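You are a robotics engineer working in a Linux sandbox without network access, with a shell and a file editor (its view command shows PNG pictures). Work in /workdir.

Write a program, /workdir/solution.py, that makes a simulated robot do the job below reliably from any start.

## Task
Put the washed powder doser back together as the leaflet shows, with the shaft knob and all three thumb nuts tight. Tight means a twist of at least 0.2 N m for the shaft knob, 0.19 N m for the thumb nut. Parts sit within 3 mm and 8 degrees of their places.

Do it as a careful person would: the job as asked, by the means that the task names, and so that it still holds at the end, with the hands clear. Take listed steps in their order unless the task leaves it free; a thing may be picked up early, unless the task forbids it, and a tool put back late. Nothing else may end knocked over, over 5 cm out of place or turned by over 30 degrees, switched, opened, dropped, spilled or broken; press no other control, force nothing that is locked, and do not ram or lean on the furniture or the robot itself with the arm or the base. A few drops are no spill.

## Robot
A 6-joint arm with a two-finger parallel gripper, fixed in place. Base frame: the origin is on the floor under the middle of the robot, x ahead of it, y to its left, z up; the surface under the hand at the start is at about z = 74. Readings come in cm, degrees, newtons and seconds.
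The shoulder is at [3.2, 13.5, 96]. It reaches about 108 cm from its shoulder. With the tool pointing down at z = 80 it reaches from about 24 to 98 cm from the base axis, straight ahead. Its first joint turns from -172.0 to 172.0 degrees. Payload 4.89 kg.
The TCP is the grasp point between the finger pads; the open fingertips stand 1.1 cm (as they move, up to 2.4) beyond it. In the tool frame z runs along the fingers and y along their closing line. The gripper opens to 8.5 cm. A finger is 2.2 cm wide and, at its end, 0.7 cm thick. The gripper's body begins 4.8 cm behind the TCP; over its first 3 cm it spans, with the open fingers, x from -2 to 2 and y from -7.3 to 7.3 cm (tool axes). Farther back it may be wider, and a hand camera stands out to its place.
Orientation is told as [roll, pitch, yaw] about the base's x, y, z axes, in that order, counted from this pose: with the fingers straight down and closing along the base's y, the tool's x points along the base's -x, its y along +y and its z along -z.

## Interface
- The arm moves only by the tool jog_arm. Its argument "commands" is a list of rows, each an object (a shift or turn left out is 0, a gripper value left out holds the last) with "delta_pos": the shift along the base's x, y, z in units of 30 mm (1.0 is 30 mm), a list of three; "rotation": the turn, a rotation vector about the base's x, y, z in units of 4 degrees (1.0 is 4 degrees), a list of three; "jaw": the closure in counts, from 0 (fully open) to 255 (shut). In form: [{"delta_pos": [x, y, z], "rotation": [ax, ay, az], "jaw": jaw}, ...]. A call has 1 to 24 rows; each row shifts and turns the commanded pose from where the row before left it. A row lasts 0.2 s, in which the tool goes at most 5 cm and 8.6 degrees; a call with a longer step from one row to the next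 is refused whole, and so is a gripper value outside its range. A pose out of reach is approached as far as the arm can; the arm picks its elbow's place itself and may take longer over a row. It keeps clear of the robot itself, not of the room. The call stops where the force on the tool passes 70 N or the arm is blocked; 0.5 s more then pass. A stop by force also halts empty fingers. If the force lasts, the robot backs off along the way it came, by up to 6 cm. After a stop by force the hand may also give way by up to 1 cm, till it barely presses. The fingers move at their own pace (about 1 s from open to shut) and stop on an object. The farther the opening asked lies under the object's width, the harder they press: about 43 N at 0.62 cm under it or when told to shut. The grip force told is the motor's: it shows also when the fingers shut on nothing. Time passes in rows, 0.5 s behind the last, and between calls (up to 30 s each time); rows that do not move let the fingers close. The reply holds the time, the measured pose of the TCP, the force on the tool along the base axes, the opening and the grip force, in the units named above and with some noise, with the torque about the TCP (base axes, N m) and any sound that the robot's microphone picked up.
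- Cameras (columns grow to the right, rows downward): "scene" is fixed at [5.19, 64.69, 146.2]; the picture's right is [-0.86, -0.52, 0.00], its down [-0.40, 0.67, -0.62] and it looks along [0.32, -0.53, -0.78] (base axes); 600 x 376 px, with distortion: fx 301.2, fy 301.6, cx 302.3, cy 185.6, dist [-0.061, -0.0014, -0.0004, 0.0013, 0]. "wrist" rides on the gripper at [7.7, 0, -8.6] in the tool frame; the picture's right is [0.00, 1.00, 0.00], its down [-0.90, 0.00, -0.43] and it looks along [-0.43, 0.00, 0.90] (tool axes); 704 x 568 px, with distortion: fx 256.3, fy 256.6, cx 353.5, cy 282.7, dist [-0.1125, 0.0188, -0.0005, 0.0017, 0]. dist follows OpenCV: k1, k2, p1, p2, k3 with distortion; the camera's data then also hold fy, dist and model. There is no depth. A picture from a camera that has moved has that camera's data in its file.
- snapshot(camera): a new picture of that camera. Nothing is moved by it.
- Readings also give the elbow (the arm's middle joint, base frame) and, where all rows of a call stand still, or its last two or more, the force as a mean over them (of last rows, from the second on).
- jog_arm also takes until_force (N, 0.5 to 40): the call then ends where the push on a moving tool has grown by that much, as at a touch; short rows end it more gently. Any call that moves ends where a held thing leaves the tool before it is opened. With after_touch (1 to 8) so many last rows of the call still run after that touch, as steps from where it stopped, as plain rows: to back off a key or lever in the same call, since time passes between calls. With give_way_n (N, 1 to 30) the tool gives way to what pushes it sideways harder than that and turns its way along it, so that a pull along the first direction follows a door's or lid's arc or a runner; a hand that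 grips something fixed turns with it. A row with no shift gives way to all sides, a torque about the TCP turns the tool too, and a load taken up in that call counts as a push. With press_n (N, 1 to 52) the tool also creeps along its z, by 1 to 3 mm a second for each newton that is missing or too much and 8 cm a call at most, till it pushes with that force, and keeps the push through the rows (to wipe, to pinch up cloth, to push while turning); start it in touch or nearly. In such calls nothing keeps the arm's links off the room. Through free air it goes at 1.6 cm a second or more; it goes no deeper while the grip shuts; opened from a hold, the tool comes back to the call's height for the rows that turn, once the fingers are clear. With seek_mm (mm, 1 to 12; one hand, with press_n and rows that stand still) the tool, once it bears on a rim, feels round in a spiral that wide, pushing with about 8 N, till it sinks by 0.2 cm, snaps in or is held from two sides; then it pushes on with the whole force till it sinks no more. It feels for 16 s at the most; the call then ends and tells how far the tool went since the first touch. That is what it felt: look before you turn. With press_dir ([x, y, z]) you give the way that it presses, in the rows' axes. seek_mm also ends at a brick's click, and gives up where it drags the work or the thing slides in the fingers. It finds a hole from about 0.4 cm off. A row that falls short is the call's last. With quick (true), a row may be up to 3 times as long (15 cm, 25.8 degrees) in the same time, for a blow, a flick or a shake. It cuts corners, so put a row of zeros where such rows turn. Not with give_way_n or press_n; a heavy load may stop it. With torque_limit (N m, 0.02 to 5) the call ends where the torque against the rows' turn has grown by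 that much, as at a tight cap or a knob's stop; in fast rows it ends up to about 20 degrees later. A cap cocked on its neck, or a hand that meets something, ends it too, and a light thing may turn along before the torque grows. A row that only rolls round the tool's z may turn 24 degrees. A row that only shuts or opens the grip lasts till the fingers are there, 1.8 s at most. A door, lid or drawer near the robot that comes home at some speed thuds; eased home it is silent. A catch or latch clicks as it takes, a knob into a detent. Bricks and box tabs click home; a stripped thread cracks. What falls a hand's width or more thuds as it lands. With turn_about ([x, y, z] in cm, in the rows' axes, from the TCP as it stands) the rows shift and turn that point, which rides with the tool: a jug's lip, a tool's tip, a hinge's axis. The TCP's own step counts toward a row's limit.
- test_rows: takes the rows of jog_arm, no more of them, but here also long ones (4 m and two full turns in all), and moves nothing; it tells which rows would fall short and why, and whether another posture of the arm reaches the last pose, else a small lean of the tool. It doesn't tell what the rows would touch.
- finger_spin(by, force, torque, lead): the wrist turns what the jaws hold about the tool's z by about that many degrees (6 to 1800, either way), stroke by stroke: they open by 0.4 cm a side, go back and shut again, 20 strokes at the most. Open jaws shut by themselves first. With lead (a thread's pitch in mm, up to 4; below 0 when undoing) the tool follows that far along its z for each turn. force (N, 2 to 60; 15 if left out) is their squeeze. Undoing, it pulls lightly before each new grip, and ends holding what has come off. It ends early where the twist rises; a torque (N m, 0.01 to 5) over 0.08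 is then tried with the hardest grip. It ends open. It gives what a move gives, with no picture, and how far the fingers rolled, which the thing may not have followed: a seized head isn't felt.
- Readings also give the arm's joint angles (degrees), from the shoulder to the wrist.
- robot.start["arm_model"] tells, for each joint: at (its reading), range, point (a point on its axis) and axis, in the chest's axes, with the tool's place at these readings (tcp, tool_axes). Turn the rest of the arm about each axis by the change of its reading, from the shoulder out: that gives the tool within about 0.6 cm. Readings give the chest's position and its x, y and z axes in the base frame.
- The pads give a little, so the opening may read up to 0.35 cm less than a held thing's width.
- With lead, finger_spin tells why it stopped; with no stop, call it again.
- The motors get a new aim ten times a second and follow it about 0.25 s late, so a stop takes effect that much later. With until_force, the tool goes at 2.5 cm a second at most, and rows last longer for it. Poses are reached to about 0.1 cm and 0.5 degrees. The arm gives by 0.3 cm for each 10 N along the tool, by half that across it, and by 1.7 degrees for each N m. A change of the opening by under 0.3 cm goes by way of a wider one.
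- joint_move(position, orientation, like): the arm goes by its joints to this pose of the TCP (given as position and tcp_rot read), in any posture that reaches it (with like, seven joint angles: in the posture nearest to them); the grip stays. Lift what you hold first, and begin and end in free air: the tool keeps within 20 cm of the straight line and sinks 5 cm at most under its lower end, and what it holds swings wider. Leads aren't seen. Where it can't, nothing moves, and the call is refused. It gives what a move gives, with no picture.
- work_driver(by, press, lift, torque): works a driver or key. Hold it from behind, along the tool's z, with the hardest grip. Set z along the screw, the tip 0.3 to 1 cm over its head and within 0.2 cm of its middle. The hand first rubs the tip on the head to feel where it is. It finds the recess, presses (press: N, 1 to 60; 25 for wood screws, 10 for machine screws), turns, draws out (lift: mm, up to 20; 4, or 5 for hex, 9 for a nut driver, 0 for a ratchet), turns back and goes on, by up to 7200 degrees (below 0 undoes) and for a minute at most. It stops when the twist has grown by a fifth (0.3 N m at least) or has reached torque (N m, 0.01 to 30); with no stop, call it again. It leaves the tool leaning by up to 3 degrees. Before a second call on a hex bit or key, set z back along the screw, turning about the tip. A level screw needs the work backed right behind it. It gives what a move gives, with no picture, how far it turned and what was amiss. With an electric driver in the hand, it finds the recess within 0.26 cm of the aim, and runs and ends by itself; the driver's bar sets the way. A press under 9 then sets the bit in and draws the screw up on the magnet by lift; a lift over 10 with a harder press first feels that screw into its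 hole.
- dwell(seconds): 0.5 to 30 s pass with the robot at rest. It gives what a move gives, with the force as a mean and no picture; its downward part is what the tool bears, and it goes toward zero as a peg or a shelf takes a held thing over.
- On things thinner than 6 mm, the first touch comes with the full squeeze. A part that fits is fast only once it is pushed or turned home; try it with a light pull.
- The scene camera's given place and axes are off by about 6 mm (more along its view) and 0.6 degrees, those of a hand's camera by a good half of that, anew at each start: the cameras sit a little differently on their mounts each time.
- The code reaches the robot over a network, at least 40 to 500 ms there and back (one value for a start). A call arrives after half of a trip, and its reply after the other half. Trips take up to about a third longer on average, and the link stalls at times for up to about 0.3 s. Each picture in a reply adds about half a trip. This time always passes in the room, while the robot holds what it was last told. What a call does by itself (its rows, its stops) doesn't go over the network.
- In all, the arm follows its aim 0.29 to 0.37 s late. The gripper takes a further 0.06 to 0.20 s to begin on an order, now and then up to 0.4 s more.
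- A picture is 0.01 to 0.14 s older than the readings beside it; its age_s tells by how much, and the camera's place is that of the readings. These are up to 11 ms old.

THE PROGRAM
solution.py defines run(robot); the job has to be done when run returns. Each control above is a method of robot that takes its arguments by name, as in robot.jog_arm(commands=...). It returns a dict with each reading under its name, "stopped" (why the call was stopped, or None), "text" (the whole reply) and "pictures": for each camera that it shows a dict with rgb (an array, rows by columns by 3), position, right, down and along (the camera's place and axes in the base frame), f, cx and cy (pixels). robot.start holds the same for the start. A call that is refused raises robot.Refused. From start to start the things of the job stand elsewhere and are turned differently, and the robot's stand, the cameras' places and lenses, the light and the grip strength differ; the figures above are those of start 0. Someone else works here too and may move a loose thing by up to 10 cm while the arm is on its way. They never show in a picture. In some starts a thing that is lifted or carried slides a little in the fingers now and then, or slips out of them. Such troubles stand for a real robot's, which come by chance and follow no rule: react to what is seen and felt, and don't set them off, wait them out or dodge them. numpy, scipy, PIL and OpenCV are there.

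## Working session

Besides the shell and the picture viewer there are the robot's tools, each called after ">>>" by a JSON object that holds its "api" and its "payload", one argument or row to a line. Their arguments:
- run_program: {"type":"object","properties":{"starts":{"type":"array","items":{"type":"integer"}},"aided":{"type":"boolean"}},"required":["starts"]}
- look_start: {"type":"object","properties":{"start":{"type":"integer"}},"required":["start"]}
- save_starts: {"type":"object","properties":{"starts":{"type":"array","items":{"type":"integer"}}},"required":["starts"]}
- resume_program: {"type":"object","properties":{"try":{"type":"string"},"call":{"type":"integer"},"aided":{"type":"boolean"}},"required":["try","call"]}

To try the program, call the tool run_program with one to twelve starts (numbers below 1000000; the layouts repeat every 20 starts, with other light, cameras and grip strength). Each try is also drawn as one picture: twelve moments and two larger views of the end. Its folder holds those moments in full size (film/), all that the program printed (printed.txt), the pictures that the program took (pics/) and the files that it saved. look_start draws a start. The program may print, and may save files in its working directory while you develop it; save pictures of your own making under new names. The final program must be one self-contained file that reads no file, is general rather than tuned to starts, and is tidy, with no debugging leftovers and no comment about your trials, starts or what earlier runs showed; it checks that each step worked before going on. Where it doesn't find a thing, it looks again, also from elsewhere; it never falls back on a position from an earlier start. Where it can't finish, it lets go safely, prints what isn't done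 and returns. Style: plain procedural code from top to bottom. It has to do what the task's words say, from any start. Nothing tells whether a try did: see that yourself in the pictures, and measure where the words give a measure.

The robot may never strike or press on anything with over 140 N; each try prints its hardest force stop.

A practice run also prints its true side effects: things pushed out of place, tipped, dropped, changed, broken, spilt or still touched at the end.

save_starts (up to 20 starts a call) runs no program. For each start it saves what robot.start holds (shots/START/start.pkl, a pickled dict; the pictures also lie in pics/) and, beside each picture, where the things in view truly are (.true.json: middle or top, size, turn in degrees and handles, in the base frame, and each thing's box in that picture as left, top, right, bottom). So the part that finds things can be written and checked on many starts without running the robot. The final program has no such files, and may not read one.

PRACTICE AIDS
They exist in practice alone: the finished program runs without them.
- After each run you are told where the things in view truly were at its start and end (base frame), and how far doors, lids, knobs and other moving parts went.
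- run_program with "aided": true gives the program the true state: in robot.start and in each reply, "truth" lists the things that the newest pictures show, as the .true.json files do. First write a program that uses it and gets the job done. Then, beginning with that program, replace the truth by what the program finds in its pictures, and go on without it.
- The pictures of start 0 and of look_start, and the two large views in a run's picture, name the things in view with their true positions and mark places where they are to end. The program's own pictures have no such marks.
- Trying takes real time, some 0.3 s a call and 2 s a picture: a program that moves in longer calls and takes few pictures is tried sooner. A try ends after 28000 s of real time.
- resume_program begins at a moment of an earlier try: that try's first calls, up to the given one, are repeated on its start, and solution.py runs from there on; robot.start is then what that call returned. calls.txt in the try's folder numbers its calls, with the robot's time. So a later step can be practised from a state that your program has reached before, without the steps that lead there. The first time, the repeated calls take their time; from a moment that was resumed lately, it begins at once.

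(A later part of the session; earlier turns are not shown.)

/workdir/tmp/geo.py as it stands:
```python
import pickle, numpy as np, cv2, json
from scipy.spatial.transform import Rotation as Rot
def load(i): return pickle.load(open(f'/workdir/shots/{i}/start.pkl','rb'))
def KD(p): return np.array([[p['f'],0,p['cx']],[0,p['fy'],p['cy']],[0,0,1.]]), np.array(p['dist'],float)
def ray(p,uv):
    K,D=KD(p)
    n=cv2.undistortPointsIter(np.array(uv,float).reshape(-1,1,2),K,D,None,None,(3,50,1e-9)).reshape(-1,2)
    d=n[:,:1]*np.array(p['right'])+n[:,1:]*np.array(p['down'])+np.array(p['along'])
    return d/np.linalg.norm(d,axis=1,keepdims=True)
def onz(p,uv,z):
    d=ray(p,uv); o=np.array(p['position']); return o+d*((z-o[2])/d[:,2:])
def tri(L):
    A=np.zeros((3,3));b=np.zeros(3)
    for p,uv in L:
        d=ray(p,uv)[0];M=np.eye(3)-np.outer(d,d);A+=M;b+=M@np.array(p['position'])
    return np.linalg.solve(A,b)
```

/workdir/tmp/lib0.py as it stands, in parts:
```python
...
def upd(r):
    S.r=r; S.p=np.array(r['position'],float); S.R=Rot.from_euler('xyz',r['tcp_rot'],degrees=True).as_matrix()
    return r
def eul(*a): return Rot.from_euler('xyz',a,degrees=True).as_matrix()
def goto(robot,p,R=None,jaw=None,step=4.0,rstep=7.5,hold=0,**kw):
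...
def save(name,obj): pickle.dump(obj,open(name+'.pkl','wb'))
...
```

View /workdir/tmp/v.png

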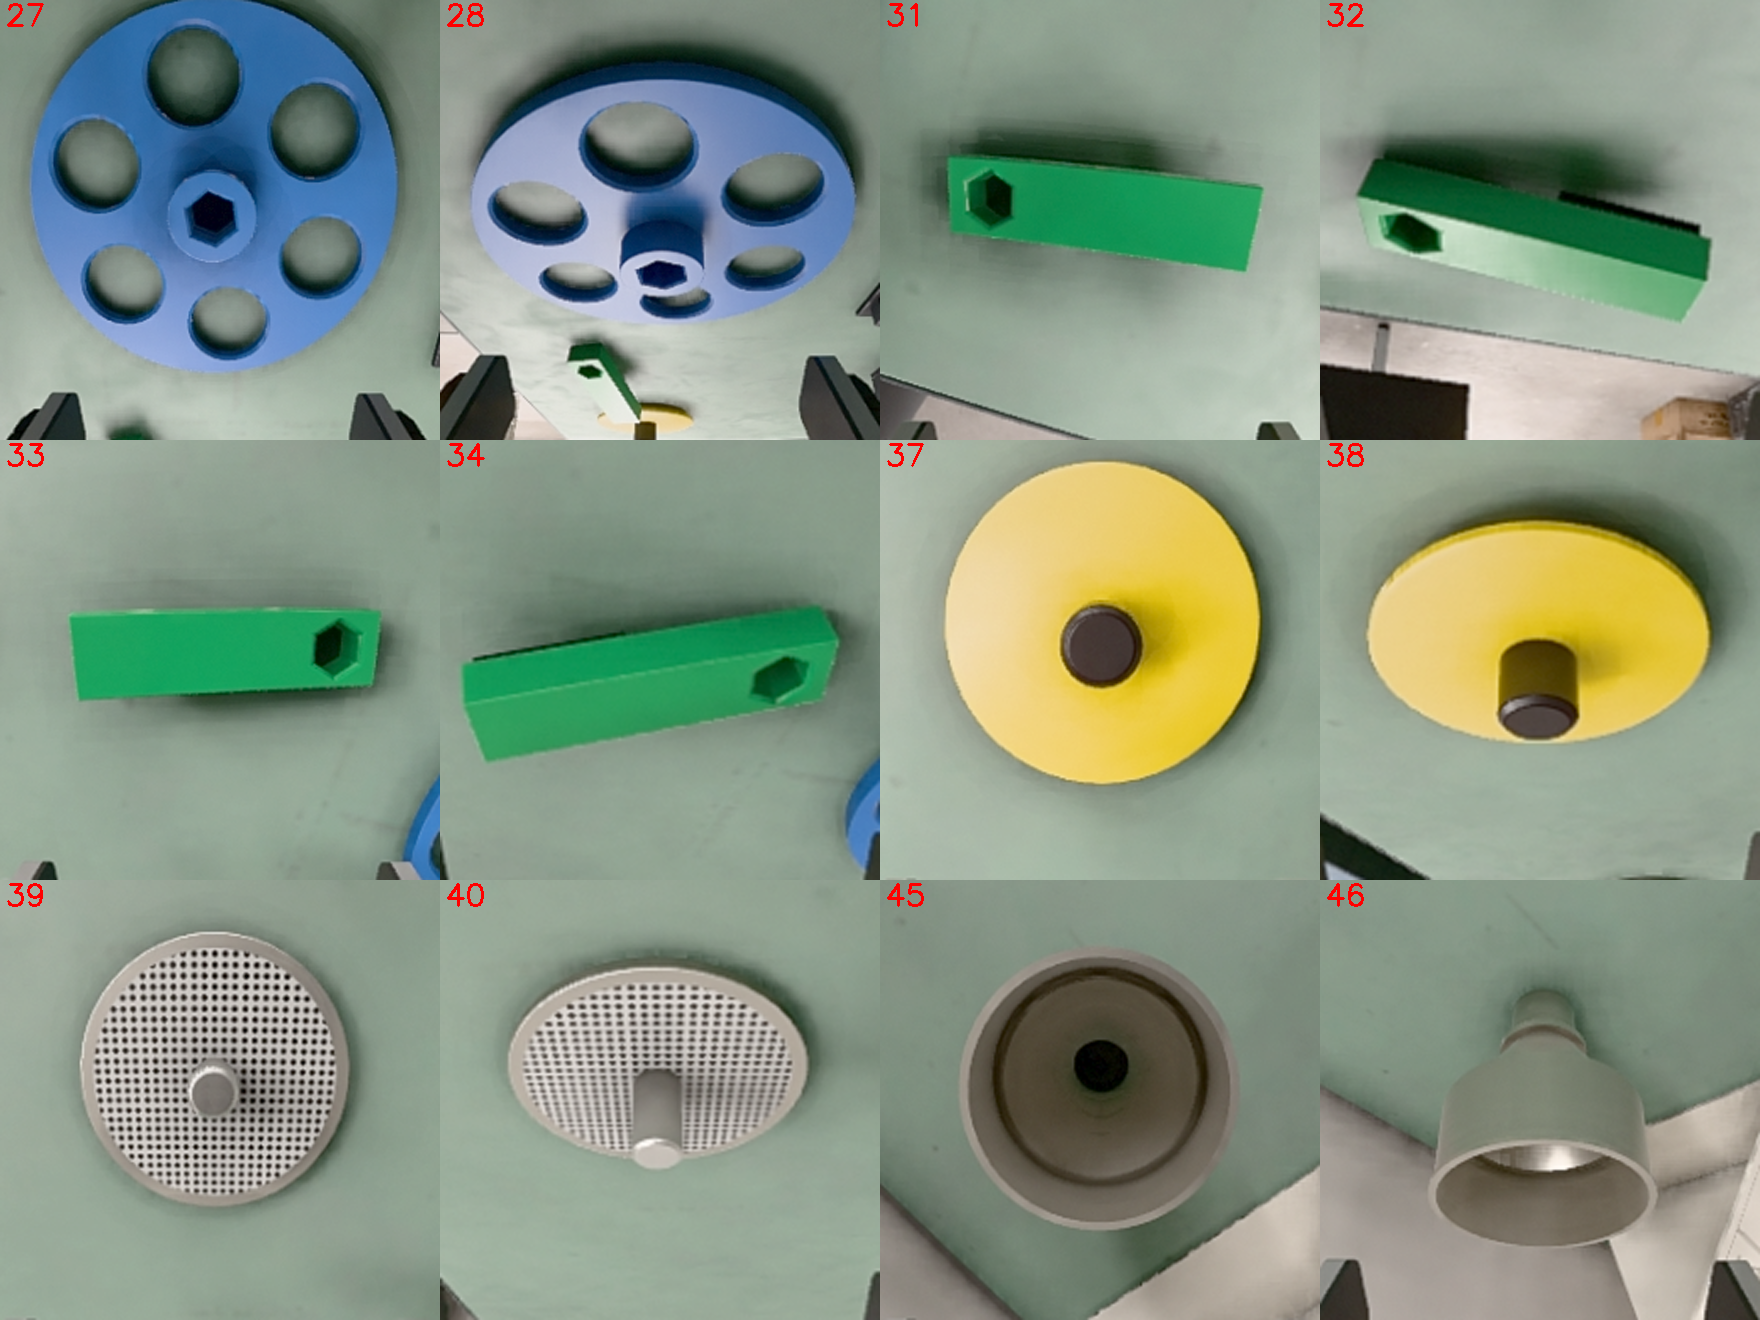

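```bash
cd /workdir; cat > tmp/a.py <<'E'
import sys; sys.path.insert(0,'tmp')
from geo import *
L=pickle.load(open('runs/004_start4/geo.pkl','rb'))
A=[]
for o in L:
    s=o['r'];p=o['pic']
    R=Rot.from_euler('xyz',s['tcp_rot'],degrees=True).as_matrix()@np.diag([-1,1,-1.])
    A.append(np.r_[R.T@(p['position']-s['position']),R.T@p['along'],R.T@p['right']])
A=np.array(A); np.set_printoptions(suppress=True,precision=4,linewidth=200); print(np.median(A,0),A.std(0)); print(A[:8])
E
python3 tmp/a.py; head -30 runs/004_start4/printed.txt
```

```text
[ 7.685  -0.0175 -8.5702 -0.4306  0.0005  0.9026  0.0004  1.     -0.0004] [0.0373 0.0293 0.022  0.0008 0.0008 0.0004 0.0006 0.     0.0009]
[[ 7.66   -0.03   -8.59   -0.4303  0.001   0.9027  0.0007  1.     -0.0009]
 [ 7.7086 -0.0659 -8.5998 -0.4308 -0.0001  0.9024  0.0001  1.      0.0002]
 [ 7.7374 -0.0117 -8.5736 -0.4301 -0.0004  0.9028  0.0006  1.      0.0007]
 [ 7.6663  0.0045 -8.5501 -0.4299  0.0007  0.9028  0.0005  1.0001 -0.0005]
 [ 7.7112  0.0332 -8.557  -0.4297 -0.0001  0.9029  0.0002  1.      0.0002]
 [ 7.6565  0.0489 -8.5565 -0.4285  0.0012  0.9036 -0.      1.0001 -0.0012]
 [ 7.687  -0.0102 -8.5389 -0.431  -0.0002  0.9024 -0.0008  1.     -0.0002]
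 [ 7.7151 -0.0552 -8.5796 -0.4308 -0.0001  0.9024  0.0001  1.0001  0.0003]]
base [57.38 15.1  96.15] [-0.   -0.02 -0.02] [0.0, 0.0, 0.0] None
base [54.01 19.12 96.15] [-0.03  0.09 -0.02] [-0.2, 0.0, 80.1] None
base [49.77 17.14 96.15] [ 0.05 -0.06 -0.11] [0.1, -0.1, 149.6] None
base [55.34 11.57 96.15] [ 0.08 -0.1  -0.1 ] [0.3, 0.3, -59.7] None
base [50.17 12.48 96.15] [-0.12  0.13  0.08] [0.0, -0.2, -140.1] None
base [52.26 21.01 94.37] [0.03 0.13 0.07] [0.1, -29.8, -80.1] None
base [43.43 15.1  94.27] [-0.02 -0.03 -0.21] [0.4, -40.1, -0.1] None
base [51.25  9.46 94.37] [-0.04  0.05 -0.08] [0.0, -29.7, 70.3] None
shaft [57.38 15.1  88.92] [-0.14 -0.17  0.12] [0.1, -0.2, -0.2] None
shaft [51.74 15.1  89.86] [-0.07  0.1   0.1 ] [-0.6, -40.0, 0.4] None
post [49.39 25.1  90.4 ] [ 0.09  0.17 -0.09] [0.0, -35.2, 59.9] None
white [40.   42.71 81.55] [ 0.2  -0.12  0.22] [0.2, -0.1, 39.9] None
white [33.64 37.37 82.42] [0.05 0.21 0.01] [0.0, -35.1, 40.0] None
white [32.09 43.4  81.55] [-0.12 -0.15  0.04] [-0.2, 0.0, 129.9] None
white [37.43 37.04 82.42] [ 0.21 -0.    0.12] [-0.1, -35.2, 130.2] None
ring [56.07 42.3  81.84] [ 0.13  0.05 -0.16] [0.1, 0.3, -0.1] None
ring [47.1 42.3 82.3] [-0.3  -0.08  0.2 ] [-0.1, -35.2, 0.5] None
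knob [47.6  65.47 82.34] [ 0.09  0.25 -0.13] [-0.2, -0.2, 89.8] None
knob [47.6 56.5 82.8] [-0.05 -0.1   0.22] [0.1, -35.1, 89.9] None
sleeve [50.4  66.91 82.26] [ 0.09 -0.08  0.17] [-0.2, -0.2, 130.0] None
sleeve [55.3  61.07 83.55] [-0.08  0.03  0.03] [-0.3, -34.8, 130.2] None
nut [34.2  30.49 79.07] [ 0.    0.23 -0.03] [0.0, 0.3, 89.9] None
nut [34.2  23.55 80.78] [0.27 0.2  0.25] [-0.2, -34.9, 90.5] None
bridge [34.1   9.27 82.73] [ 0.02 -0.31  0.1 ] [0.0, -0.2, -90.1] None
bridge [34.1  18.92 82.77] [-0.09  0.32 -0.06] [0.1, -35.0, -89.9] None
bridge [34.1  19.93 82.73] [0.02 0.15 0.12] [-0.2, 0.1, 90.0] None
bridge [34.1  10.28 82.77] [ 0.15 -0.06 -0.12] [0.1, -35.0, 90.1] None
blue [35.4  -9.41 81.35] [0.2  0.38 0.38] [0.1, -0.3, -89.9] None
blue [35.4  -1.11 82.22] [-0.14 -0.33 -0.45] [0.0, -34.8, -90.2] None
blue [41.01 -3.8  81.35] [0.05 0.08 0.08] [0.3, 0.0, -0.3] None
```

```bash
cd /workdir; cat tmp/lib0.py > solution.py; cat >> solution.py <<'E'
def run(robot):
    upd(robot.start)
    def pr(tag,r): print(tag,r['time_s'],r['position'],r['tcp_rot'],r['ft_force'],r['wrist_torque'],r['width'],r['finger_force'],r['stopped'])
    def cam():
        p=robot.snapshot(camera='wrist')['pictures']['wrist']
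        A=np.c_[p['right'],p['down'],p['along']]
        print('   cam',p['position'],p['along'],p['right']); return p
    pr('go',goto(robot,[52,-18,100],eul(0,0,-30)))
    for k in range(3): pr('dwell',upd(robot.dwell(seconds=0.5)))
    cam();cam();cam()
    for k in range(3): pr('zero',upd(robot.jog_arm(commands=[{}])))
    for k in range(5): pr('+.05x',upd(robot.jog_arm(commands=[{'delta_pos':[.05/3,0,0]}])))
    for k in range(5): pr('-.05x',upd(robot.jog_arm(commands=[{'delta_pos':[-.05/3,0,0]}])))
    for k in range(4): pr('corr',goto(robot,[52,-18,100],eul(0,0,-30)))
    for k in range(3):
        pr('down',upd(robot.jog_arm(commands=[{'delta_pos':[0,0,-1/3]}]*3)))
    for k in range(3):
        pr('up',upd(robot.jog_arm(commands=[{'delta_pos':[0,0,1/3]}]*3)))
    out=[]
    goto(robot,[60,-18,84],eul(0,0,-30))
    for j in (0,50,100,130,160,190,220,255):
        r=upd(robot.jog_arm(commands=[{'jaw':j}])); pr('jaw %d'%j,r)
        out.append((r,robot.snapshot(camera='wrist')['pictures']['wrist']))
        goto(robot,[60,-18,77.3],eul(0,0,-30))
        r=upd(robot.jog_arm(commands=[{'delta_pos':[0,0,-.15/3]}]*20,until_force=3)); pr('  touch',r)
        if j==0: print(r['text'])
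        goto(robot,[60,-18,84],eul(0,0,-30))
    save('grip',out)
E
```

```text
(no output)
```

>>> {"api": "run_program", "payload": {
  "starts": [4]
}}

```text
start 4: the program ran to its end; ended at 75 s after 71 calls; force stops 5, the hardest at 70 N; side effects: none; picture: runs/005_start4/film.png
truly, at the start (base frame, cm): white dosing disc middle [35.7, 39.1, 75.3], turned -68.0 degrees; blue dosing disc middle [35.4, -3.8, 75.1], turned 8.0 degrees; dosing sleeve middle [65.3, 53.1, 76.3], turned -155.0 degrees; dosing sleeve middle [65.0, 36.8, 76.3], turned -173.0 degrees; dosing sleeve middle [44.9, 54.3, 76.3], turned 68.0 degrees; dosing sleeve middle [64.7, 23.1, 76.3], turned 32.0 degrees; dosing sleeve middle [63.0, 46.8, 76.3], turned -168.0 degrees; dosing sleeve middle [54.1, 62.5, 76.3], turned -157.0 degrees; spacer ring middle [50.6, 42.3, 74.6], turned -14.0 degrees; powder wiper middle [31.5, -19.5, 75.1], turned -75.0 degrees; hopper bridge middle [36.1, 14.6, 74.5], turned 0.0 degrees; steel hopper middle [78.1, 1.0, 79.6], turned -81.0 degrees; lump screen middle [61.6, -35.8, 75.5], turned 0.0 degrees; hopper lid middle [33.6, -33.0, 75.5], turned -42.0 degrees; shaft knob middle [47.6, 60.0, 75.1], turned 170.0 degrees; thumb nut middle [34.2, 24.6, 74.8], turned -159.0 degrees
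truly, at the end (base frame, cm): white dosing disc middle [35.7, 39.1, 75.3], turned -68.0 degrees; blue dosing disc middle [35.4, -3.8, 75.1], turned 8.0 degrees; dosing sleeve middle [65.3, 53.1, 76.3], turned -155.0 degrees; dosing sleeve middle [65.0, 36.8, 76.3], turned -173.0 degrees; dosing sleeve middle [44.9, 54.3, 76.3], turned 68.0 degrees; dosing sleeve middle [64.7, 23.1, 76.3], turned 32.0 degrees; dosing sleeve middle [63.0, 46.8, 76.3], turned -168.0 degrees; dosing sleeve middle [54.1, 62.5, 76.3], turned -157.0 degrees; spacer ring middle [50.6, 42.3, 74.6], turned -14.0 degrees; hopper bridge middle [36.1, 14.6, 74.5], turned 0.0 degrees; steel hopper middle [78.1, 1.0, 79.6], turned -81.0 degrees; lump screen middle [61.6, -35.8, 75.5], turned 0.0 degrees; hopper lid middle [33.6, -33.0, 75.5], turned -42.0 degrees; shaft knob middle [47.6, 60.0, 75.1], turned 170.0 degrees; thumb nut middle [34.2, 24.6, 74.8], turned -159.0 degrees; thumb nut middle [51.6, 34.3, 74.8], turned -80.0 degrees
oints allow a turn about the tool's z of: [170.0, -170.0]
chest position: [-0.01, 0.0, 96.0]
chest axes: [[1.0, 0.0, 0.0], [0.0, 1.0, 0.0], [0.0, 0.0, 1.0]]
stops so far: 3, the hardest at 70 N
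stopped in row 2: the force on the tool passed its limit at 70 N (the readings are from after the stop); the commanded pose is now the measured one
  touch 64.4 [60.08, -18.14, 79.8] [0.0, 0.1, -30.1] [-0.1, -0.3, -0.2] [0.0, 0.0, 0.0] 2.2 0.0 stopped in row 3: the force on the tool changed by as much as was asked; the commanded pose now lies on the row's line, as far along as the tool got
jaw 220 66.6 [60.14, -18.06, 83.99] [0.1, 0.1, -30.1] [-0.3, 0.2, 1.2] [0.01, 0.0, -0.01] 1.22 0.0 None
STOP time_s: 67.9
position: [60.05, -17.93, 79.81]
tcp_rot: [0.0, 0.1, -30.1]
ft_force: [0.1, 0.6, 1.4]
wrist_torque: [-0.01, 0.04, 0.01]
width: 1.22
finger_force: 0.3
joint angles: [-32.0, 27.6, 0.0, 111.4, 138.9, 90.0, -1.8]
elbow: [22.98, -9.63, 133.63]
joints allow a turn about the tool's z of: [170.0, -170.0]
chest position: [-0.01, 0.0, 96.0]
chest axes: [[1.0, 0.0, 0.0001], [0.0, 1.0, 0.0], [-0.0001, 0.0, 1.0]]
stops so far: 4, the hardest at 70 N
stopped in row 2: the force on the tool passed its limit at 70 N (the readings are from after the stop); the commanded pose is now the measured one
  touch 69.2 [60.06, -17.93, 79.82] [0.1, 0.1, -30.1] [0.6, -0.4, 0.6] [-0.01, 0.02, -0.03] 1.22 0.1 stopped in row 3: the force on the tool changed by as much as was asked; the commanded pose now lies on the row's line, as far along as the tool got
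jaw 255 71.4 [60.07, -18.04, 84.09] [0.1, 0.1, -30.1] [-0.6, 0.5, 0.3] [0.01, 0.03, -0.01] 0.0 24.5 None
STOP time_s: 72.8
position: [59.93, -18.07, 79.81]
tcp_rot: [0.0, 0.3, -30.1]
ft_force: [0.5, 0.2, 4.1]
wrist_torque: [-0.03, 0.01, 0.0]
width: 0.61
finger_force: 0.1
joint angles: [-32.2, 27.6, 0.0, 111.4, 138.8, 90.0, -2.1]
elbow: [23.1, -9.8, 133.76]
joints allow a turn about the tool's z of: [170.0, -170.0]
chest position: [-0.01, 0.0, 96.0]
chest axes: [[1.0, 0.0, 0.0], [0.0, 1.0, 0.0], [0.0, 0.0, 1.0]]
stops so far: 5, the hardest at 70 N
stopped in row 2: the force on the tool passed its limit at 70 N (the readings are from after the stop); the commanded pose is now the measured one
  touch 73.9 [59.93, -18.07, 79.81] [0.0, 0.3, -30.1] [-0.2, -0.2, 0.8] [-0.01, 0.04, 0.02] 0.61 0.0 stopped in row 3: the force on the tool changed by as much as was asked; the commanded pose now lies on the row's line, as far along as the tool got
```

```bash
cd /workdir; head -45 runs/005*/printed.txt
```

```text
go 3.6 [51.69, -17.88, 99.68] [0.1, 0.2, -30.1] [-0.2, -0.8, -0.2] [-0.04, 0.0, -0.03] 8.53 0.0 None
dwell 4.7 [51.71, -17.86, 99.67] [-0.1, 0.0, -30.0] [-0.6, 0.1, 0.4] [-0.01, 0.02, -0.01] 8.53 0.1 None
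dwell 5.8 [51.71, -17.86, 99.67] [-0.1, 0.0, -30.0] [1.3, 0.3, 0.0] [0.01, -0.01, 0.03] 8.53 0.1 None
dwell 6.9 [51.71, -17.86, 99.67] [-0.1, 0.0, -30.0] [-0.4, 0.4, -0.3] [-0.02, 0.01, 0.01] 8.53 0.1 None
   cam [ 45.08 -14.03 108.24] [ 0.3719 -0.2144 -0.9032] [4.999e-01 8.661e-01 2.000e-04]
   cam [ 45.08 -14.03 108.24] [ 0.372  -0.2144 -0.9032] [4.999e-01 8.661e-01 3.000e-04]
   cam [ 45.08 -14.03 108.24] [ 0.3719 -0.2144 -0.9032] [5.000e-01 8.661e-01 3.000e-04]
zero 8.3 [51.71, -17.86, 99.67] [-0.1, 0.0, -30.0] [-0.1, -0.2, -0.5] [0.03, 0.0, 0.0] 8.53 0.1 None
zero 9.2 [51.71, -17.86, 99.67] [-0.1, 0.0, -30.0] [0.5, 0.3, 0.2] [-0.01, 0.0, 0.01] 8.53 0.0 None
zero 10.1 [51.71, -17.86, 99.67] [-0.1, 0.0, -30.0] [0.9, -0.1, 0.3] [0.0, 0.02, -0.02] 8.53 0.1 None
+.05x 11.0 [51.85, -17.84, 99.79] [-0.1, 0.0, -30.0] [-0.6, -0.2, -0.7] [0.01, -0.01, 0.03] 8.53 0.1 None
+.05x 11.9 [51.91, -17.87, 99.87] [-0.1, 0.0, -30.0] [0.5, -0.6, -0.2] [-0.04, 0.0, 0.0] 8.53 0.0 None
+.05x 12.8 [52.07, -17.87, 99.88] [-0.1, 0.0, -30.0] [0.0, 0.0, -0.5] [0.03, 0.03, 0.01] 8.53 0.2 None
+.05x 13.7 [52.16, -17.9, 99.85] [-0.1, 0.1, -30.0] [0.4, -0.1, -0.6] [0.01, 0.02, 0.0] 8.53 0.1 None
+.05x 14.6 [52.29, -17.88, 99.96] [-0.1, 0.0, -30.0] [0.1, 0.7, -0.8] [0.02, -0.03, -0.01] 8.53 0.0 None
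-.05x 15.5 [52.15, -17.9, 99.97] [0.0, 0.0, -30.0] [-0.1, 0.5, 0.3] [0.01, -0.01, 0.0] 8.53 0.1 None
-.05x 16.4 [52.15, -17.9, 99.96] [-0.1, 0.0, -30.0] [0.4, -0.4, 0.5] [-0.01, 0.02, 0.0] 8.53 0.1 None
-.05x 17.3 [52.1, -17.99, 99.95] [-0.1, 0.0, -30.0] [0.3, 0.6, -0.6] [-0.02, 0.0, -0.02] 8.53 0.0 None
-.05x 18.2 [52.1, -17.99, 99.95] [-0.1, 0.0, -30.0] [1.0, -0.6, -0.4] [0.02, 0.0, 0.02] 8.53 0.2 None
-.05x 19.1 [51.97, -18.01, 99.87] [-0.1, 0.0, -30.0] [0.1, 0.2, -0.1] [-0.02, 0.02, -0.02] 8.53 0.0 None
corr 20.0 [51.97, -18.02, 99.99] [-0.1, 0.0, -30.0] [-0.6, 0.5, -0.2] [0.01, -0.01, -0.01] 8.53 0.1 None
corr 20.9 [52.11, -17.98, 99.96] [-0.1, 0.1, -30.0] [-0.4, -0.2, 0.1] [-0.03, -0.03, 0.0] 8.53 0.0 None
corr 21.8 [51.96, -18.03, 100.11] [0.5, 0.0, -30.0] [0.1, -0.5, 0.1] [0.05, -0.01, 0.03] 8.53 0.0 None
corr 22.7 [52.08, -17.99, 99.97] [-0.1, 0.1, -30.0] [0.6, -0.1, 0.5] [0.02, -0.04, -0.02] 8.53 0.1 None
down 24.0 [51.91, -17.98, 96.96] [0.0, 0.0, -30.0] [0.6, -0.8, 0.7] [0.02, 0.02, 0.0] 8.53 0.1 None
down 25.3 [51.92, -17.98, 93.99] [0.0, 0.1, -30.0] [-0.3, -1.4, 0.3] [-0.01, -0.01, -0.05] 8.53 0.0 None
down 26.6 [51.99, -17.88, 90.97] [0.0, 0.1, -30.0] [-0.9, 0.3, 0.5] [-0.01, -0.01, -0.02] 8.53 0.1 None
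up 27.9 [52.07, -17.82, 94.04] [-0.1, 0.0, -30.0] [0.8, -0.5, -0.1] [0.0, 0.04, 0.02] 8.53 0.1 None
up 29.2 [51.87, -17.92, 96.99] [0.0, 0.0, -30.0] [-0.2, 0.0, 0.0] [-0.01, 0.0, 0.02] 8.53 0.1 None
up 30.5 [51.89, -17.98, 100.01] [-0.1, 0.0, -30.0] [0.4, 0.3, 0.0] [0.0, 0.0, 0.0] 8.53 0.0 None
jaw 0 33.1 [60.03, -18.23, 84.09] [0.0, 0.0, -30.0] [-1.3, 0.8, -0.2] [-0.02, -0.02, -0.04] 8.53 0.0 None
STOP time_s: 34.5
position: [60.06, -18.07, 78.42]
tcp_rot: [-0.6, 0.1, -30.1]
ft_force: [1.1, 0.2, 1.6]
wrist_torque: [-0.04, 0.0, -0.01]
width: 8.53
finger_force: 0.3
joint angles: [-31.8, 29.3, 0.0, 111.6, 140.8, 90.6, -1.8]
elbow: [23.93, -10.11, 132.8]
joints allow a turn about the tool's z of: [170.0, -170.0]
chest position: [0.0, 0.0, 96.0]
chest axes: [[1.0, 0.0, -0.0001], [0.0, 1.0, 0.0], [0.0001, 0.0, 1.0]]
stops so far: 1, the hardest at 70 N
stopped in row 2: the force on the tool passed its limit at 70 N (the readings are from after the stop); the commanded pose is now the measured one
```

```bash
cd /workdir; grep -E "^jaw|touch" runs/005*/printed.txt | cut -c1-150; cat > tmp/a.py <<'E'
import sys; sys.path.insert(0,'tmp')
from geo import *
L=pickle.load(open('runs/005_start4/grip.pkl','rb'))
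ims=[cv2.resize((255*(p['rgb'][:,:,::-1]/255.)**.6).astype(np.uint8),None,fx=.65,fy=.65,interpolation=cv2.INTER_AREA) for r,p in L]
cv2.imwrite('tmp/v.png',np.vstack([np.hstack(ims[k:k+4]) for k in (0,4)]))
E
python3 tmp/a.py
```

```text
jaw 0 33.1 [60.03, -18.23, 84.09] [0.0, 0.0, -30.0] [-1.3, 0.8, -0.2] [-0.02, -0.02, -0.04] 8.53 0.0 None
  touch 35.6 [59.98, -18.08, 78.42] [-0.6, 0.2, -30.0] [1.0, 0.4, 0.1] [-0.06, 0.05, 0.01] 8.53 0.4 stopped in row 3: the force on the tool changed by
jaw 50 38.0 [60.12, -17.97, 84.1] [0.5, 0.1, -30.0] [0.7, 0.0, -0.2] [-0.02, 0.01, 0.0] 6.85 0.1 None
  touch 42.3 [60.04, -18.01, 75.9] [-0.2, 0.1, -30.1] [-1.0, 1.2, 4.7] [-0.05, 0.05, -0.01] 7.41 1.1 stopped in row 12: the force on the tool changed 
jaw 100 44.9 [60.09, -17.94, 83.87] [0.0, 0.1, -30.1] [0.8, 0.0, 1.0] [-0.01, -0.02, 0.0] 5.2 0.1 None
  touch 48.9 [59.78, -18.11, 76.06] [0.0, -0.2, -30.0] [0.3, -0.6, -0.4] [0.01, 0.02, 0.04] 5.2 0.1 stopped in row 11: the force on the tool changed b
jaw 130 51.2 [60.05, -17.87, 83.91] [-0.1, 0.2, -30.0] [0.3, -0.2, 0.4] [0.0, -0.02, -0.01] 4.19 0.1 None
  touch 55.0 [59.94, -18.12, 76.22] [-0.1, -0.2, -30.0] [-0.7, -0.6, 0.0] [-0.03, -0.02, -0.01] 4.19 0.1 stopped in row 9: the force on the tool chang
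jaw 160 57.2 [59.9, -18.35, 84.14] [-0.1, 0.2, -30.0] [0.2, -0.2, 0.6] [0.0, -0.02, 0.01] 3.18 0.1 None
  touch 59.7 [60.12, -18.09, 79.72] [0.1, 0.0, -30.1] [0.5, 0.4, 0.8] [0.02, 0.03, 0.02] 3.18 0.1 stopped in row 3: the force on the tool changed by a
jaw 190 61.9 [59.8, -17.99, 84.01] [0.2, -0.1, -30.1] [0.3, -0.3, 0.2] [0.03, 0.06, 0.01] 2.2 0.1 None
  touch 64.4 [60.08, -18.14, 79.8] [0.0, 0.1, -30.1] [-0.1, -0.3, -0.2] [0.0, 0.0, 0.0] 2.2 0.0 stopped in row 3: the force on the tool changed by as 
jaw 220 66.6 [60.14, -18.06, 83.99] [0.1, 0.1, -30.1] [-0.3, 0.2, 1.2] [0.01, 0.0, -0.01] 1.22 0.0 None
  touch 69.2 [60.06, -17.93, 79.82] [0.1, 0.1, -30.1] [0.6, -0.4, 0.6] [-0.01, 0.02, -0.03] 1.22 0.1 stopped in row 3: the force on the tool changed b
jaw 255 71.4 [60.07, -18.04, 84.09] [0.1, 0.1, -30.1] [-0.6, 0.5, 0.3] [0.01, 0.03, -0.01] 0.0 24.5 None
  touch 73.9 [59.93, -18.07, 79.81] [0.0, 0.3, -30.1] [-0.2, -0.2, 0.8] [-0.01, 0.04, 0.02] 0.61 0.0 stopped in row 3: the force on the tool changed b
```

View /workdir/tmp/v.png

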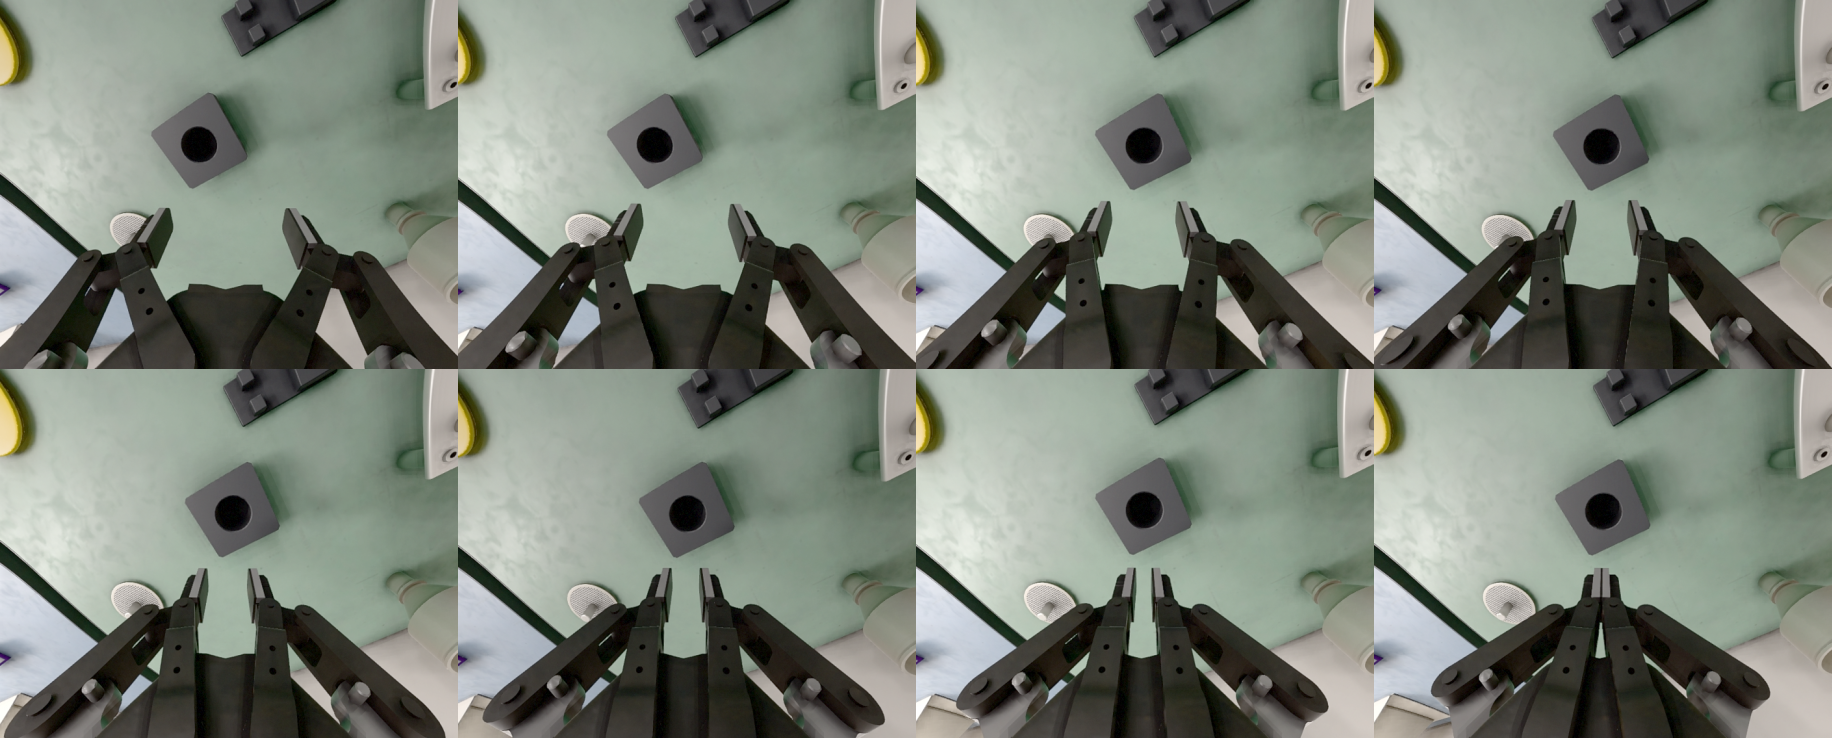

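```bash
cd /workdir; cat > tmp/meas.py <<'E'
import pickle, numpy as np, cv2
from scipy.spatial.transform import Rotation as Rot
from scipy.optimize import least_squares
np.set_printoptions(suppress=True,precision=3,linewidth=200)
def cam(p,he):
    A=np.c_[p['right'],p['down'],p['along']]
    return p['position']+A@he[:3], A@Rot.from_rotvec(np.radians(he[3:])).as_matrix()
def proj(p,he,P):
    o,A=cam(p,he); Q=(np.atleast_2d(P)-o)@A; x,y=Q[:,0]/Q[:,2],Q[:,1]/Q[:,2]
    k1,k2,p1,p2,k3=p['dist']; r2=x*x+y*y; g=1+k1*r2+k2*r2**2
    return np.c_[p['f']*(x*g+2*p1*x*y+p2*(r2+2*x*x))+p['cx'],p['fy']*(y*g+p1*(r2+2*y*y)+2*p2*x*y)+p['cy']]
def ray(p,he,uv):
    K=np.array([[p['f'],0,p['cx']],[0,p['fy'],p['cy']],[0,0,1.]])
    n=cv2.undistortPointsIter(np.array(uv,float).reshape(-1,1,2),K,np.array(p['dist'],float),None,None,(3,50,1e-9)).reshape(-1,2)
    o,A=cam(p,he); d=np.c_[n,np.ones(len(n))]@A.T
    return o,d/np.linalg.norm(d,axis=1,keepdims=True)
def samp(img,uv):
    sh=uv.shape[:-1]; m=uv.reshape(-1,sh[-1],2).astype(np.float32)
    return cv2.remap(img,m[...,0].copy(),m[...,1].copy(),cv2.INTER_CUBIC,borderMode=cv2.BORDER_REPLICATE).reshape(*sh,-1)
def plane_img(p,he,c,ex,ey,w,h,s):
    xs=np.arange(-w*s,w*s+1)/s; ys=np.arange(h*s,-h*s-1,-1)/s
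    X,Y=np.meshgrid(xs,ys); P=np.array(c)+X[...,None]*np.array(ex)+Y[...,None]*np.array(ey)
    uv=proj(p,he,P.reshape(-1,3)).reshape(*X.shape,2)
    return samp(p['rgb'],uv)
def edges(p,uv,n,rng):
    t=np.arange(-rng-1,rng+1.01,.5)
    S=samp(p['rgb'].astype(np.float32),uv[:,None]+t[None,:,None]*n[:,None])
    g=np.linalg.norm(S[:,2:]-S[:,:-2],axis=2); tt=t[1:-1]
    k=1+np.argmax((g*np.exp(-.5*(tt/rng)**2))[:,1:-1],1); i=np.arange(len(k))
    a,b,c=g[i,k-1],g[i,k],g[i,k+1]; ok=(b>=a)&(b>=c)&(b>6)
    return tt[k]+.25*(a-c)/np.minimum(a-2*b+c,-1e-6),ok
def circle(c,r,z,n=72):
    a=np.arange(n)*2*np.pi/n; N=np.c_[np.cos(a),np.sin(a),0*a]
    return np.array([c[0],c[1],z])+r*N,N
def seg(a,b,n=20):
    a,b=np.array(a,float),np.array(b,float); t=np.linspace(.08,.92,n)[:,None]; d=(b-a)/np.linalg.norm(b-a)
    return a+t*(b-a),np.tile([d[1],-d[0],0],(n,1))
def fit(pics,model,x0,he,freehe=False,rngs=(6,4,2.5,1.5,1.5),show=None):
    # model(x)-> list of (P,N,mode); mode +1: only where N faces away from camera, -1: towards, 0: all
    x=np.r_[x0,he].astype(float); n0=len(x0)
    for rng in rngs:
        obs=[]
        for p in pics:
            M=model(x[:n0]); P=np.vstack([m[0] for m in M]); N=np.vstack([m[1] for m in M]); md=np.concatenate([np.full(len(m[0]),m[2]) for m in M])
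            o,A=cam(p,x[n0:]); T=np.cross([0,0,1],N); uv=proj(p,x[n0:],P); t=proj(p,x[n0:],P+.01*T)-uv; t/=np.linalg.norm(t,axis=1)[:,None]; n=np.c_[t[:,1],-t[:,0]]
            d,ok=edges(p,uv,n,rng)
            ok&=(md*((P-o)*N).sum(1)>=0)&(uv[:,0]>30)&(uv[:,0]<670)&(uv[:,1]>10)&((uv[:,1]<312)|((abs(uv[:,0]-353)<80)&(uv[:,1]<420)))&((P-o)@A[:,2]>1)
            obs.append((p,ok,(uv+d[:,None]*n)[ok],n[ok]))
        def res(y):
            h=y[n0:] if freehe else he
            P=np.vstack([m[0] for m in model(y[:n0])])
            return np.concatenate([((proj(p,h,P[ok])-q)*n).sum(1) for p,ok,q,n in obs if ok.any()]+[(y[:len(x)]-x[:len(y)])*.3])
        s=least_squares(res,x if freehe else x[:n0],loss='cauchy',f_scale=rng/5)
        x[:len(s.x)]=s.x
    print('  n',len(s.fun),'med',np.median(abs(s.fun)).round(3))
    return x[:n0],x[n0:]
def rz(a): return Rot.from_euler('z',a,degrees=True).as_matrix()
E
cat > tmp/a.py <<'E'
import sys; sys.path.insert(0,'tmp')
from meas import *
L=pickle.load(open('runs/004_start4/geo.pkl','rb')); pics=[o['pic'] for o in L]
he=np.zeros(6)
def tri(*obs):
    A=np.zeros((3,3));b=np.zeros(3)
    for i,uv in obs:
        o,d=ray(pics[i],he,uv);M=np.eye(3)-np.outer(d[0],d[0]);A+=M;b+=M@o
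    return np.linalg.solve(A,b)
def u(i,x,y):
    k=[0,2,5,6,8,9].index(i); return (i,((x-640*(k%3))/1.6+152,(y-640*(k//3))/1.6))
print('corner',tri(u(0,115,197),u(2,1180,331),u(6,83,884)),tri(u(0,526,196),u(2,876,493),u(6,553,884),u(5,1463,89)),tri(u(2,728,300),u(5,1837,166)),tri(u(2,1074,65),u(5,1675,461)))
print('shaft top',tri(u(0,318,355),u(2,953,328),u(5,1609,438),u(9,1594,1092)))
print('posts',tri(u(0,123,461),u(2,1119,91),u(9,1391,1158)),tri(u(0,514,461),u(2,714,361),u(9,1803,1162),u(5,1805,320)),tri(u(0,548,274),u(2,832,497),u(5,1546,270)))
E
python3 tmp/a.py
```

```text
corner [45.698  2.64  77.49 ] [45.708 27.153 77.656] [62.424 27.299 77.454] [62.341  2.74  77.627]
shaft top [53.993 14.901 85.184]
posts [58.856  5.01  86.629] [58.817 24.747 86.711] [50.05  24.791 86.349]
```

```bash
cd /workdir; cat > tmp/a.py <<'E'
import sys; sys.path.insert(0,'tmp')
from meas import *
L=pickle.load(open('runs/004_start4/geo.pkl','rb')); pics=[o['pic'] for o in L]
def model(x):
    cx,cy,yaw,zp,zw,r,a,b,ox,oy=x
    R=rz(yaw); c=np.array([cx,cy,0])
    K=[c+R@[ox+sx*a,oy+sy*b,zp] for sx,sy in((1,-1),(1,1),(-1,1),(-1,-1))]
    return [(*circle(c,r,zw),1)]+[(*seg(K[i],K[(i+1)%4]),1) for i in range(4)]+[(*circle(c,r,zw),-1)]
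x,he=fit(pics[:11],model,[54.05,14.95,0,77.55,77.9,7.3,8.35,12.3,0,0],np.zeros(6),True,rngs=(8,6,4,2.5,1.5,1.5))
print(x,he)
x,he=fit(pics[:5],model,x,he,True,rngs=(2.5,1.5,1.5))
print(x,he)
x,he=fit(pics[:11],model,x,he,True,rngs=(2.5,1.5,1.5))
np.save('tmp/he4.npy',he)
def grid(im,w,h,s,z0=0):
    im=(255*(im[:,:,::-1]/255.)**.8).astype(np.uint8).copy()
    for k in np.arange(-np.floor(w*2)/2,w,.5):
        X=int(round((k+w)*s)); cv2.line(im,(X,0),(X,8 if k%1 else 16),(0,0,255),1)
    for k in np.arange(np.ceil((z0-h)*2)/2,z0+h,.5):
        Y=int(round((z0+h-k)*s)); cv2.line(im,(0,Y),(8 if k%1 else 16,Y),(0,0,255),1)
        if k%1==0: cv2.putText(im,'%d'%k,(18,Y+4),0,.4,(0,0,255),1)
    return im
def side(i,c,w,h,s):
    o,A=cam(pics[i],he); d=np.array(c)-o; d[2]=0; d/=np.linalg.norm(d)
    return grid(plane_img(pics[i],he,c,np.cross(d,[0,0,1]),[0,0,1],w,h,s),w,h,s,c[2])
c=x[:2]
ims=[side(9,[*c,84.5],2,3.5,100),side(10,[c[0]-4,c[1]+10,84.5],2,3.5,100),side(9,[c[0]+4.8,c[1]+10,84.5],2,3.5,100),side(5,[c[0]-4,c[1]+10,84.5],2,3.5,100),side(5,[*c,84.5],2,3.5,100)]
cv2.imwrite('tmp/v.png',np.hstack(ims))
E
python3 tmp/a.py
```

```text
  n 1307 med 0.144
[54.033 14.981 -0.007 77.859 78.432  7.386  8.474 12.461  0.011  0.03 ] [ 0.17   0.158 -0.411 -0.085  0.036 -0.063]
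  n 708 med 0.114
[54.039 14.947 -2.    78.006 78.613  7.495  8.615 12.666  0.011  0.037] [ 0.364  0.413 -0.971 -0.021 -0.911  1.684]
  n 1316 med 0.145
```

View /workdir/tmp/v.png

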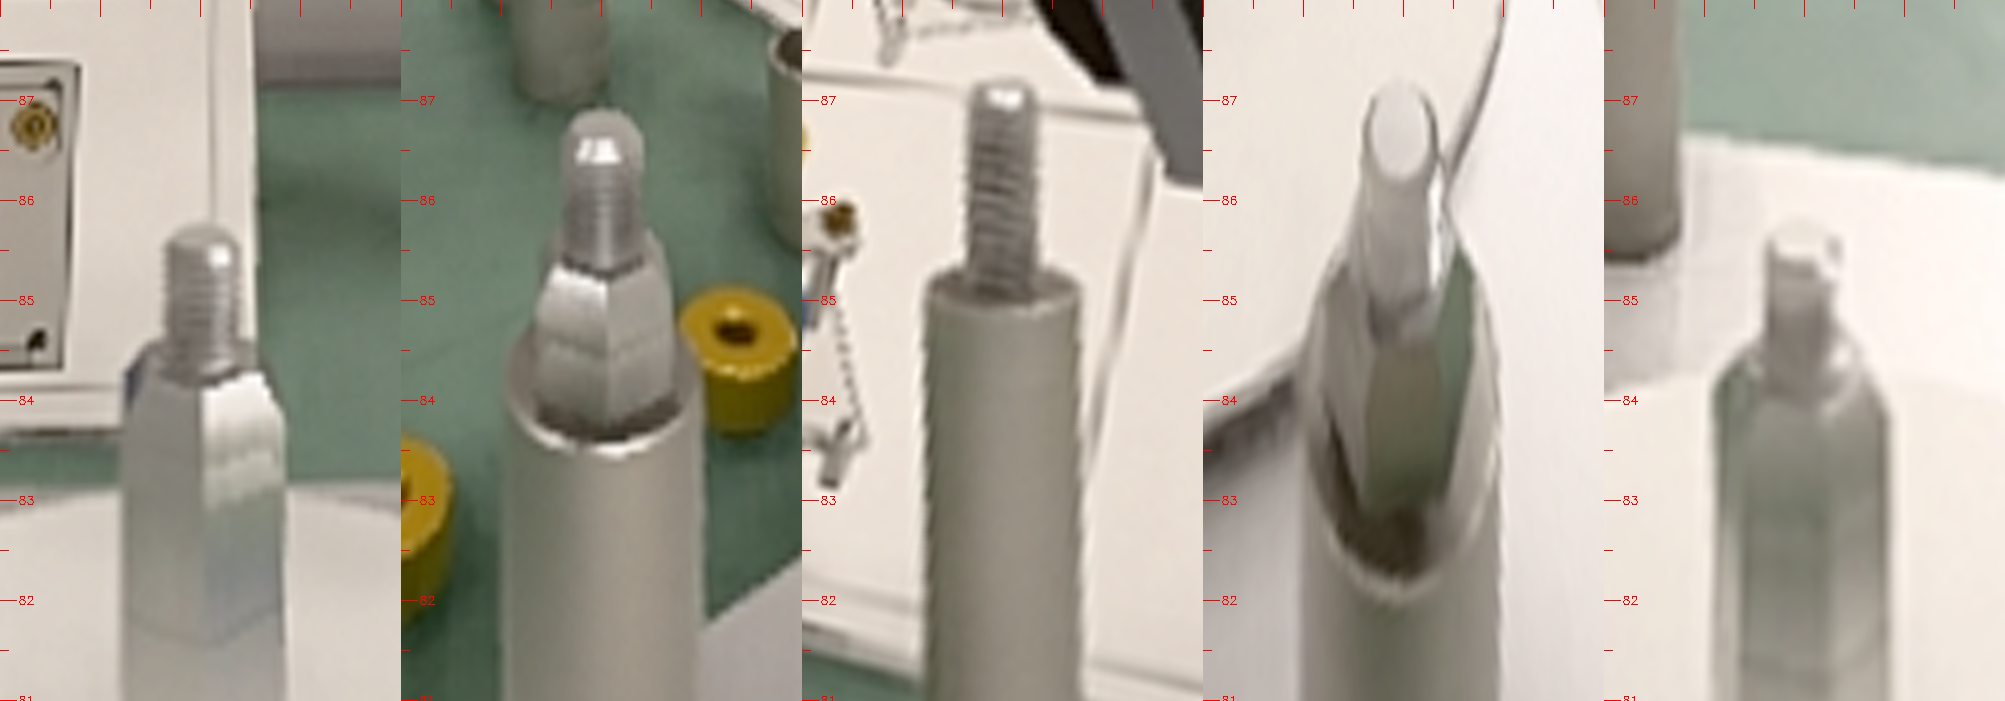

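```bash
cd /workdir; cat > tmp/m2.py <<'E'
import sys; sys.path.insert(0,'tmp')
from meas import *
L=pickle.load(open('runs/004_start4/geo.pkl','rb')); pics=[o['pic'] for o in L]
he=np.load('tmp/he4.npy')
def grid(im,w,h,s,z0=0):
    im=(255*(im[:,:,::-1]/255.)**.7).astype(np.uint8).copy()
    for k in np.arange(-np.floor(w*2)/2,w,.5):
        X=int(round((k+w)*s)); cv2.line(im,(X,0),(X,8 if k%1 else (16 if k else 30)),(0,0,255),1)
    for k in np.arange(np.ceil((z0-h)*2)/2,z0+h,.5):
        Y=int(round((z0+h-k)*s)); cv2.line(im,(0,Y),(8 if k%1 else 16,Y),(0,0,255),1)
        if k%1==0: cv2.putText(im,'%d'%k,(18,Y+4),0,.4,(0,0,255),1)
    return im
def side(i,c,w,h,s):
    o,A=cam(pics[i],he); d=np.array(c)-o; d[2]=0; d/=np.linalg.norm(d)
    return grid(plane_img(pics[i],he,c,np.cross(d,[0,0,1]),[0,0,1],w,h,s),w,h,s,c[2])
def top(i,c,yaw,w,h,s):
    R=rz(yaw); return grid(plane_img(pics[i],he,c,R[:,0],R[:,1],w,h,s),w,h,s)
E
cat > tmp/a.py <<'E'
import sys; sys.path.insert(0,'tmp')
from m2 import *
print(he)
def disc(x):
    cx,cy,yaw,zt,r,rb,rh,zh,rhub,zlo,rlo=x; c=np.array([cx,cy])
    M=[(*circle(c,r,zt,120),1),(*circle(c,rhub,zh,40),1)]
    for k in range(6):
        h=c+rb*rz(yaw+60*k)[:2,0]; M+=[(*circle(h,rh,zt,40),-1),(*circle(h,rlo,zlo,40),1)]
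    return M
for ids,x0 in ((range(11,15),[35.7,39.1,-68+30,75,7.2,4.8,1.6,76.6,1.6,74.,1.5]),(range(11,15),[35.7,39.1,-68,75,7.2,4.8,1.6,76.6,1.6,74.,1.5]),(range(27,31),[35.4,-3.8,38,74.8,7.2,4.8,1.5,76.2,1.5,74.2,1.5])):
    x,_=fit([pics[i] for i in ids],disc,x0,he); print(x)
def br(x):
    cx,cy,yaw,z,w,l,rc,rs,d=x; R=rz(yaw); c=np.array([cx,cy,z])
    return [(*seg(c+R@[10,w,0],c+R@[-10,w,0]),1),(*seg(c+R@[-10,-w,0],c+R@[10,-w,0]),1),(*seg(c+R@[-l,1.4,0],c+R@[-l,-1.4,0]),1),(*circle(c,rc,z),-1),(*circle(c+R@[d,0,0],rs,z,20),-1),(*circle(c+R@[-d,0,0],rs,z,20),-1)]
print('bridge',fit(pics[23:27]+pics[21:23],br,[36.1,14.6,0,75,2.2,11.6,1.6,.5,10],he)[0])
def rnd(x): return [(*circle(x[:2],x[2],x[3]),1),(*circle(x[:2],x[4],x[5]),-1)]
print('ring',fit(pics[15:17]+[pics[11],pics[10]],rnd,[50.6,42.3,1.5,75.2,1,75.2],he)[0])
print('sleeve',fit(pics[17:21],rnd,[54.1,62.5,1.6,78.6,1.4,78.6],he)[0])
print('nut',fit(pics[21:24],rnd,[34.2,24.6,1.2,75.6,.45,75.6],he)[0])
print('hopper',fit(pics[45:47],rnd,[78.1,1,4.6,85.3,4.3,85.3],he)[0])
def rnd(x): return [(*circle(x[:2],x[2],x[3]),1),(*circle(x[:2],x[4],x[5]),1)]
print('lid',fit(pics[37:39],rnd,[33.6,-33,4.7,74.9,1,77.1],he)[0])
print('screen',fit(pics[39:41],rnd,[61.6,-35.8,4.2,74.3,.6,77],he)[0])
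a=np.hstack([top(11,[35.7,39.1,76.6],-68,2,2,100),top(27,[35.4,-3.8,76.2],8,2,2,100),top(17,[47.6,60,76.2],170,2,2,100),top(21,[34.2,24.6,75.6],0,2,2,100),top(15,[50.6,42.3,75.2],0,2,2,100)])
b=np.hstack([side(46,[78.1,1,80],5,7,50),side(38,[33.6,-33,76],5,7,50),side(20,[47.6,60,76],2,2.8,125),side(12,[35.7,39.1,76],5,7,50)])
cv2.imwrite('tmp/v.png',np.vstack([a[:,:2004],b]))
E
python3 tmp/a.py
```

```text
[ 0.171  0.158 -0.409 -0.085  0.034 -0.063]
  n 1263 med 0.174
[ 35.729  39.12  -37.592  74.862   7.22    4.808   1.645  76.533   1.585  74.074   1.63 ]
  n 758 med 0.171
[ 35.727  39.118 -67.646  74.934   7.187   4.611   1.398  76.535   1.585  74.471   1.358]
  n 1171 med 0.171
[35.395 -3.769 38.052 74.712  7.186  4.775  1.655 76.133  1.59  74.752  1.626]
  n 361 med 0.16
bridge [36.103 14.601 -0.249 74.896  2.176 11.607  1.66   0.461  9.989]
  n 230 med 0.111
ring [50.573 42.325  1.589 75.131  0.963 75.095]
  n 249 med 0.152
sleeve [54.157 62.453  1.393 78.522  1.401 78.536]
  n 150 med 0.134
nut [34.283 24.626  1.22  75.482  0.446 75.441]
  n 113 med 0.209
hopper [78.091  1.163  4.47  85.184  4.481 85.283]
  n 183 med 0.111
lid [ 33.619 -33.066   4.693  74.944   1.081  76.864]
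  n 170 med 0.136
screen [ 61.691 -35.801   4.399  73.708   0.676  76.839]
```

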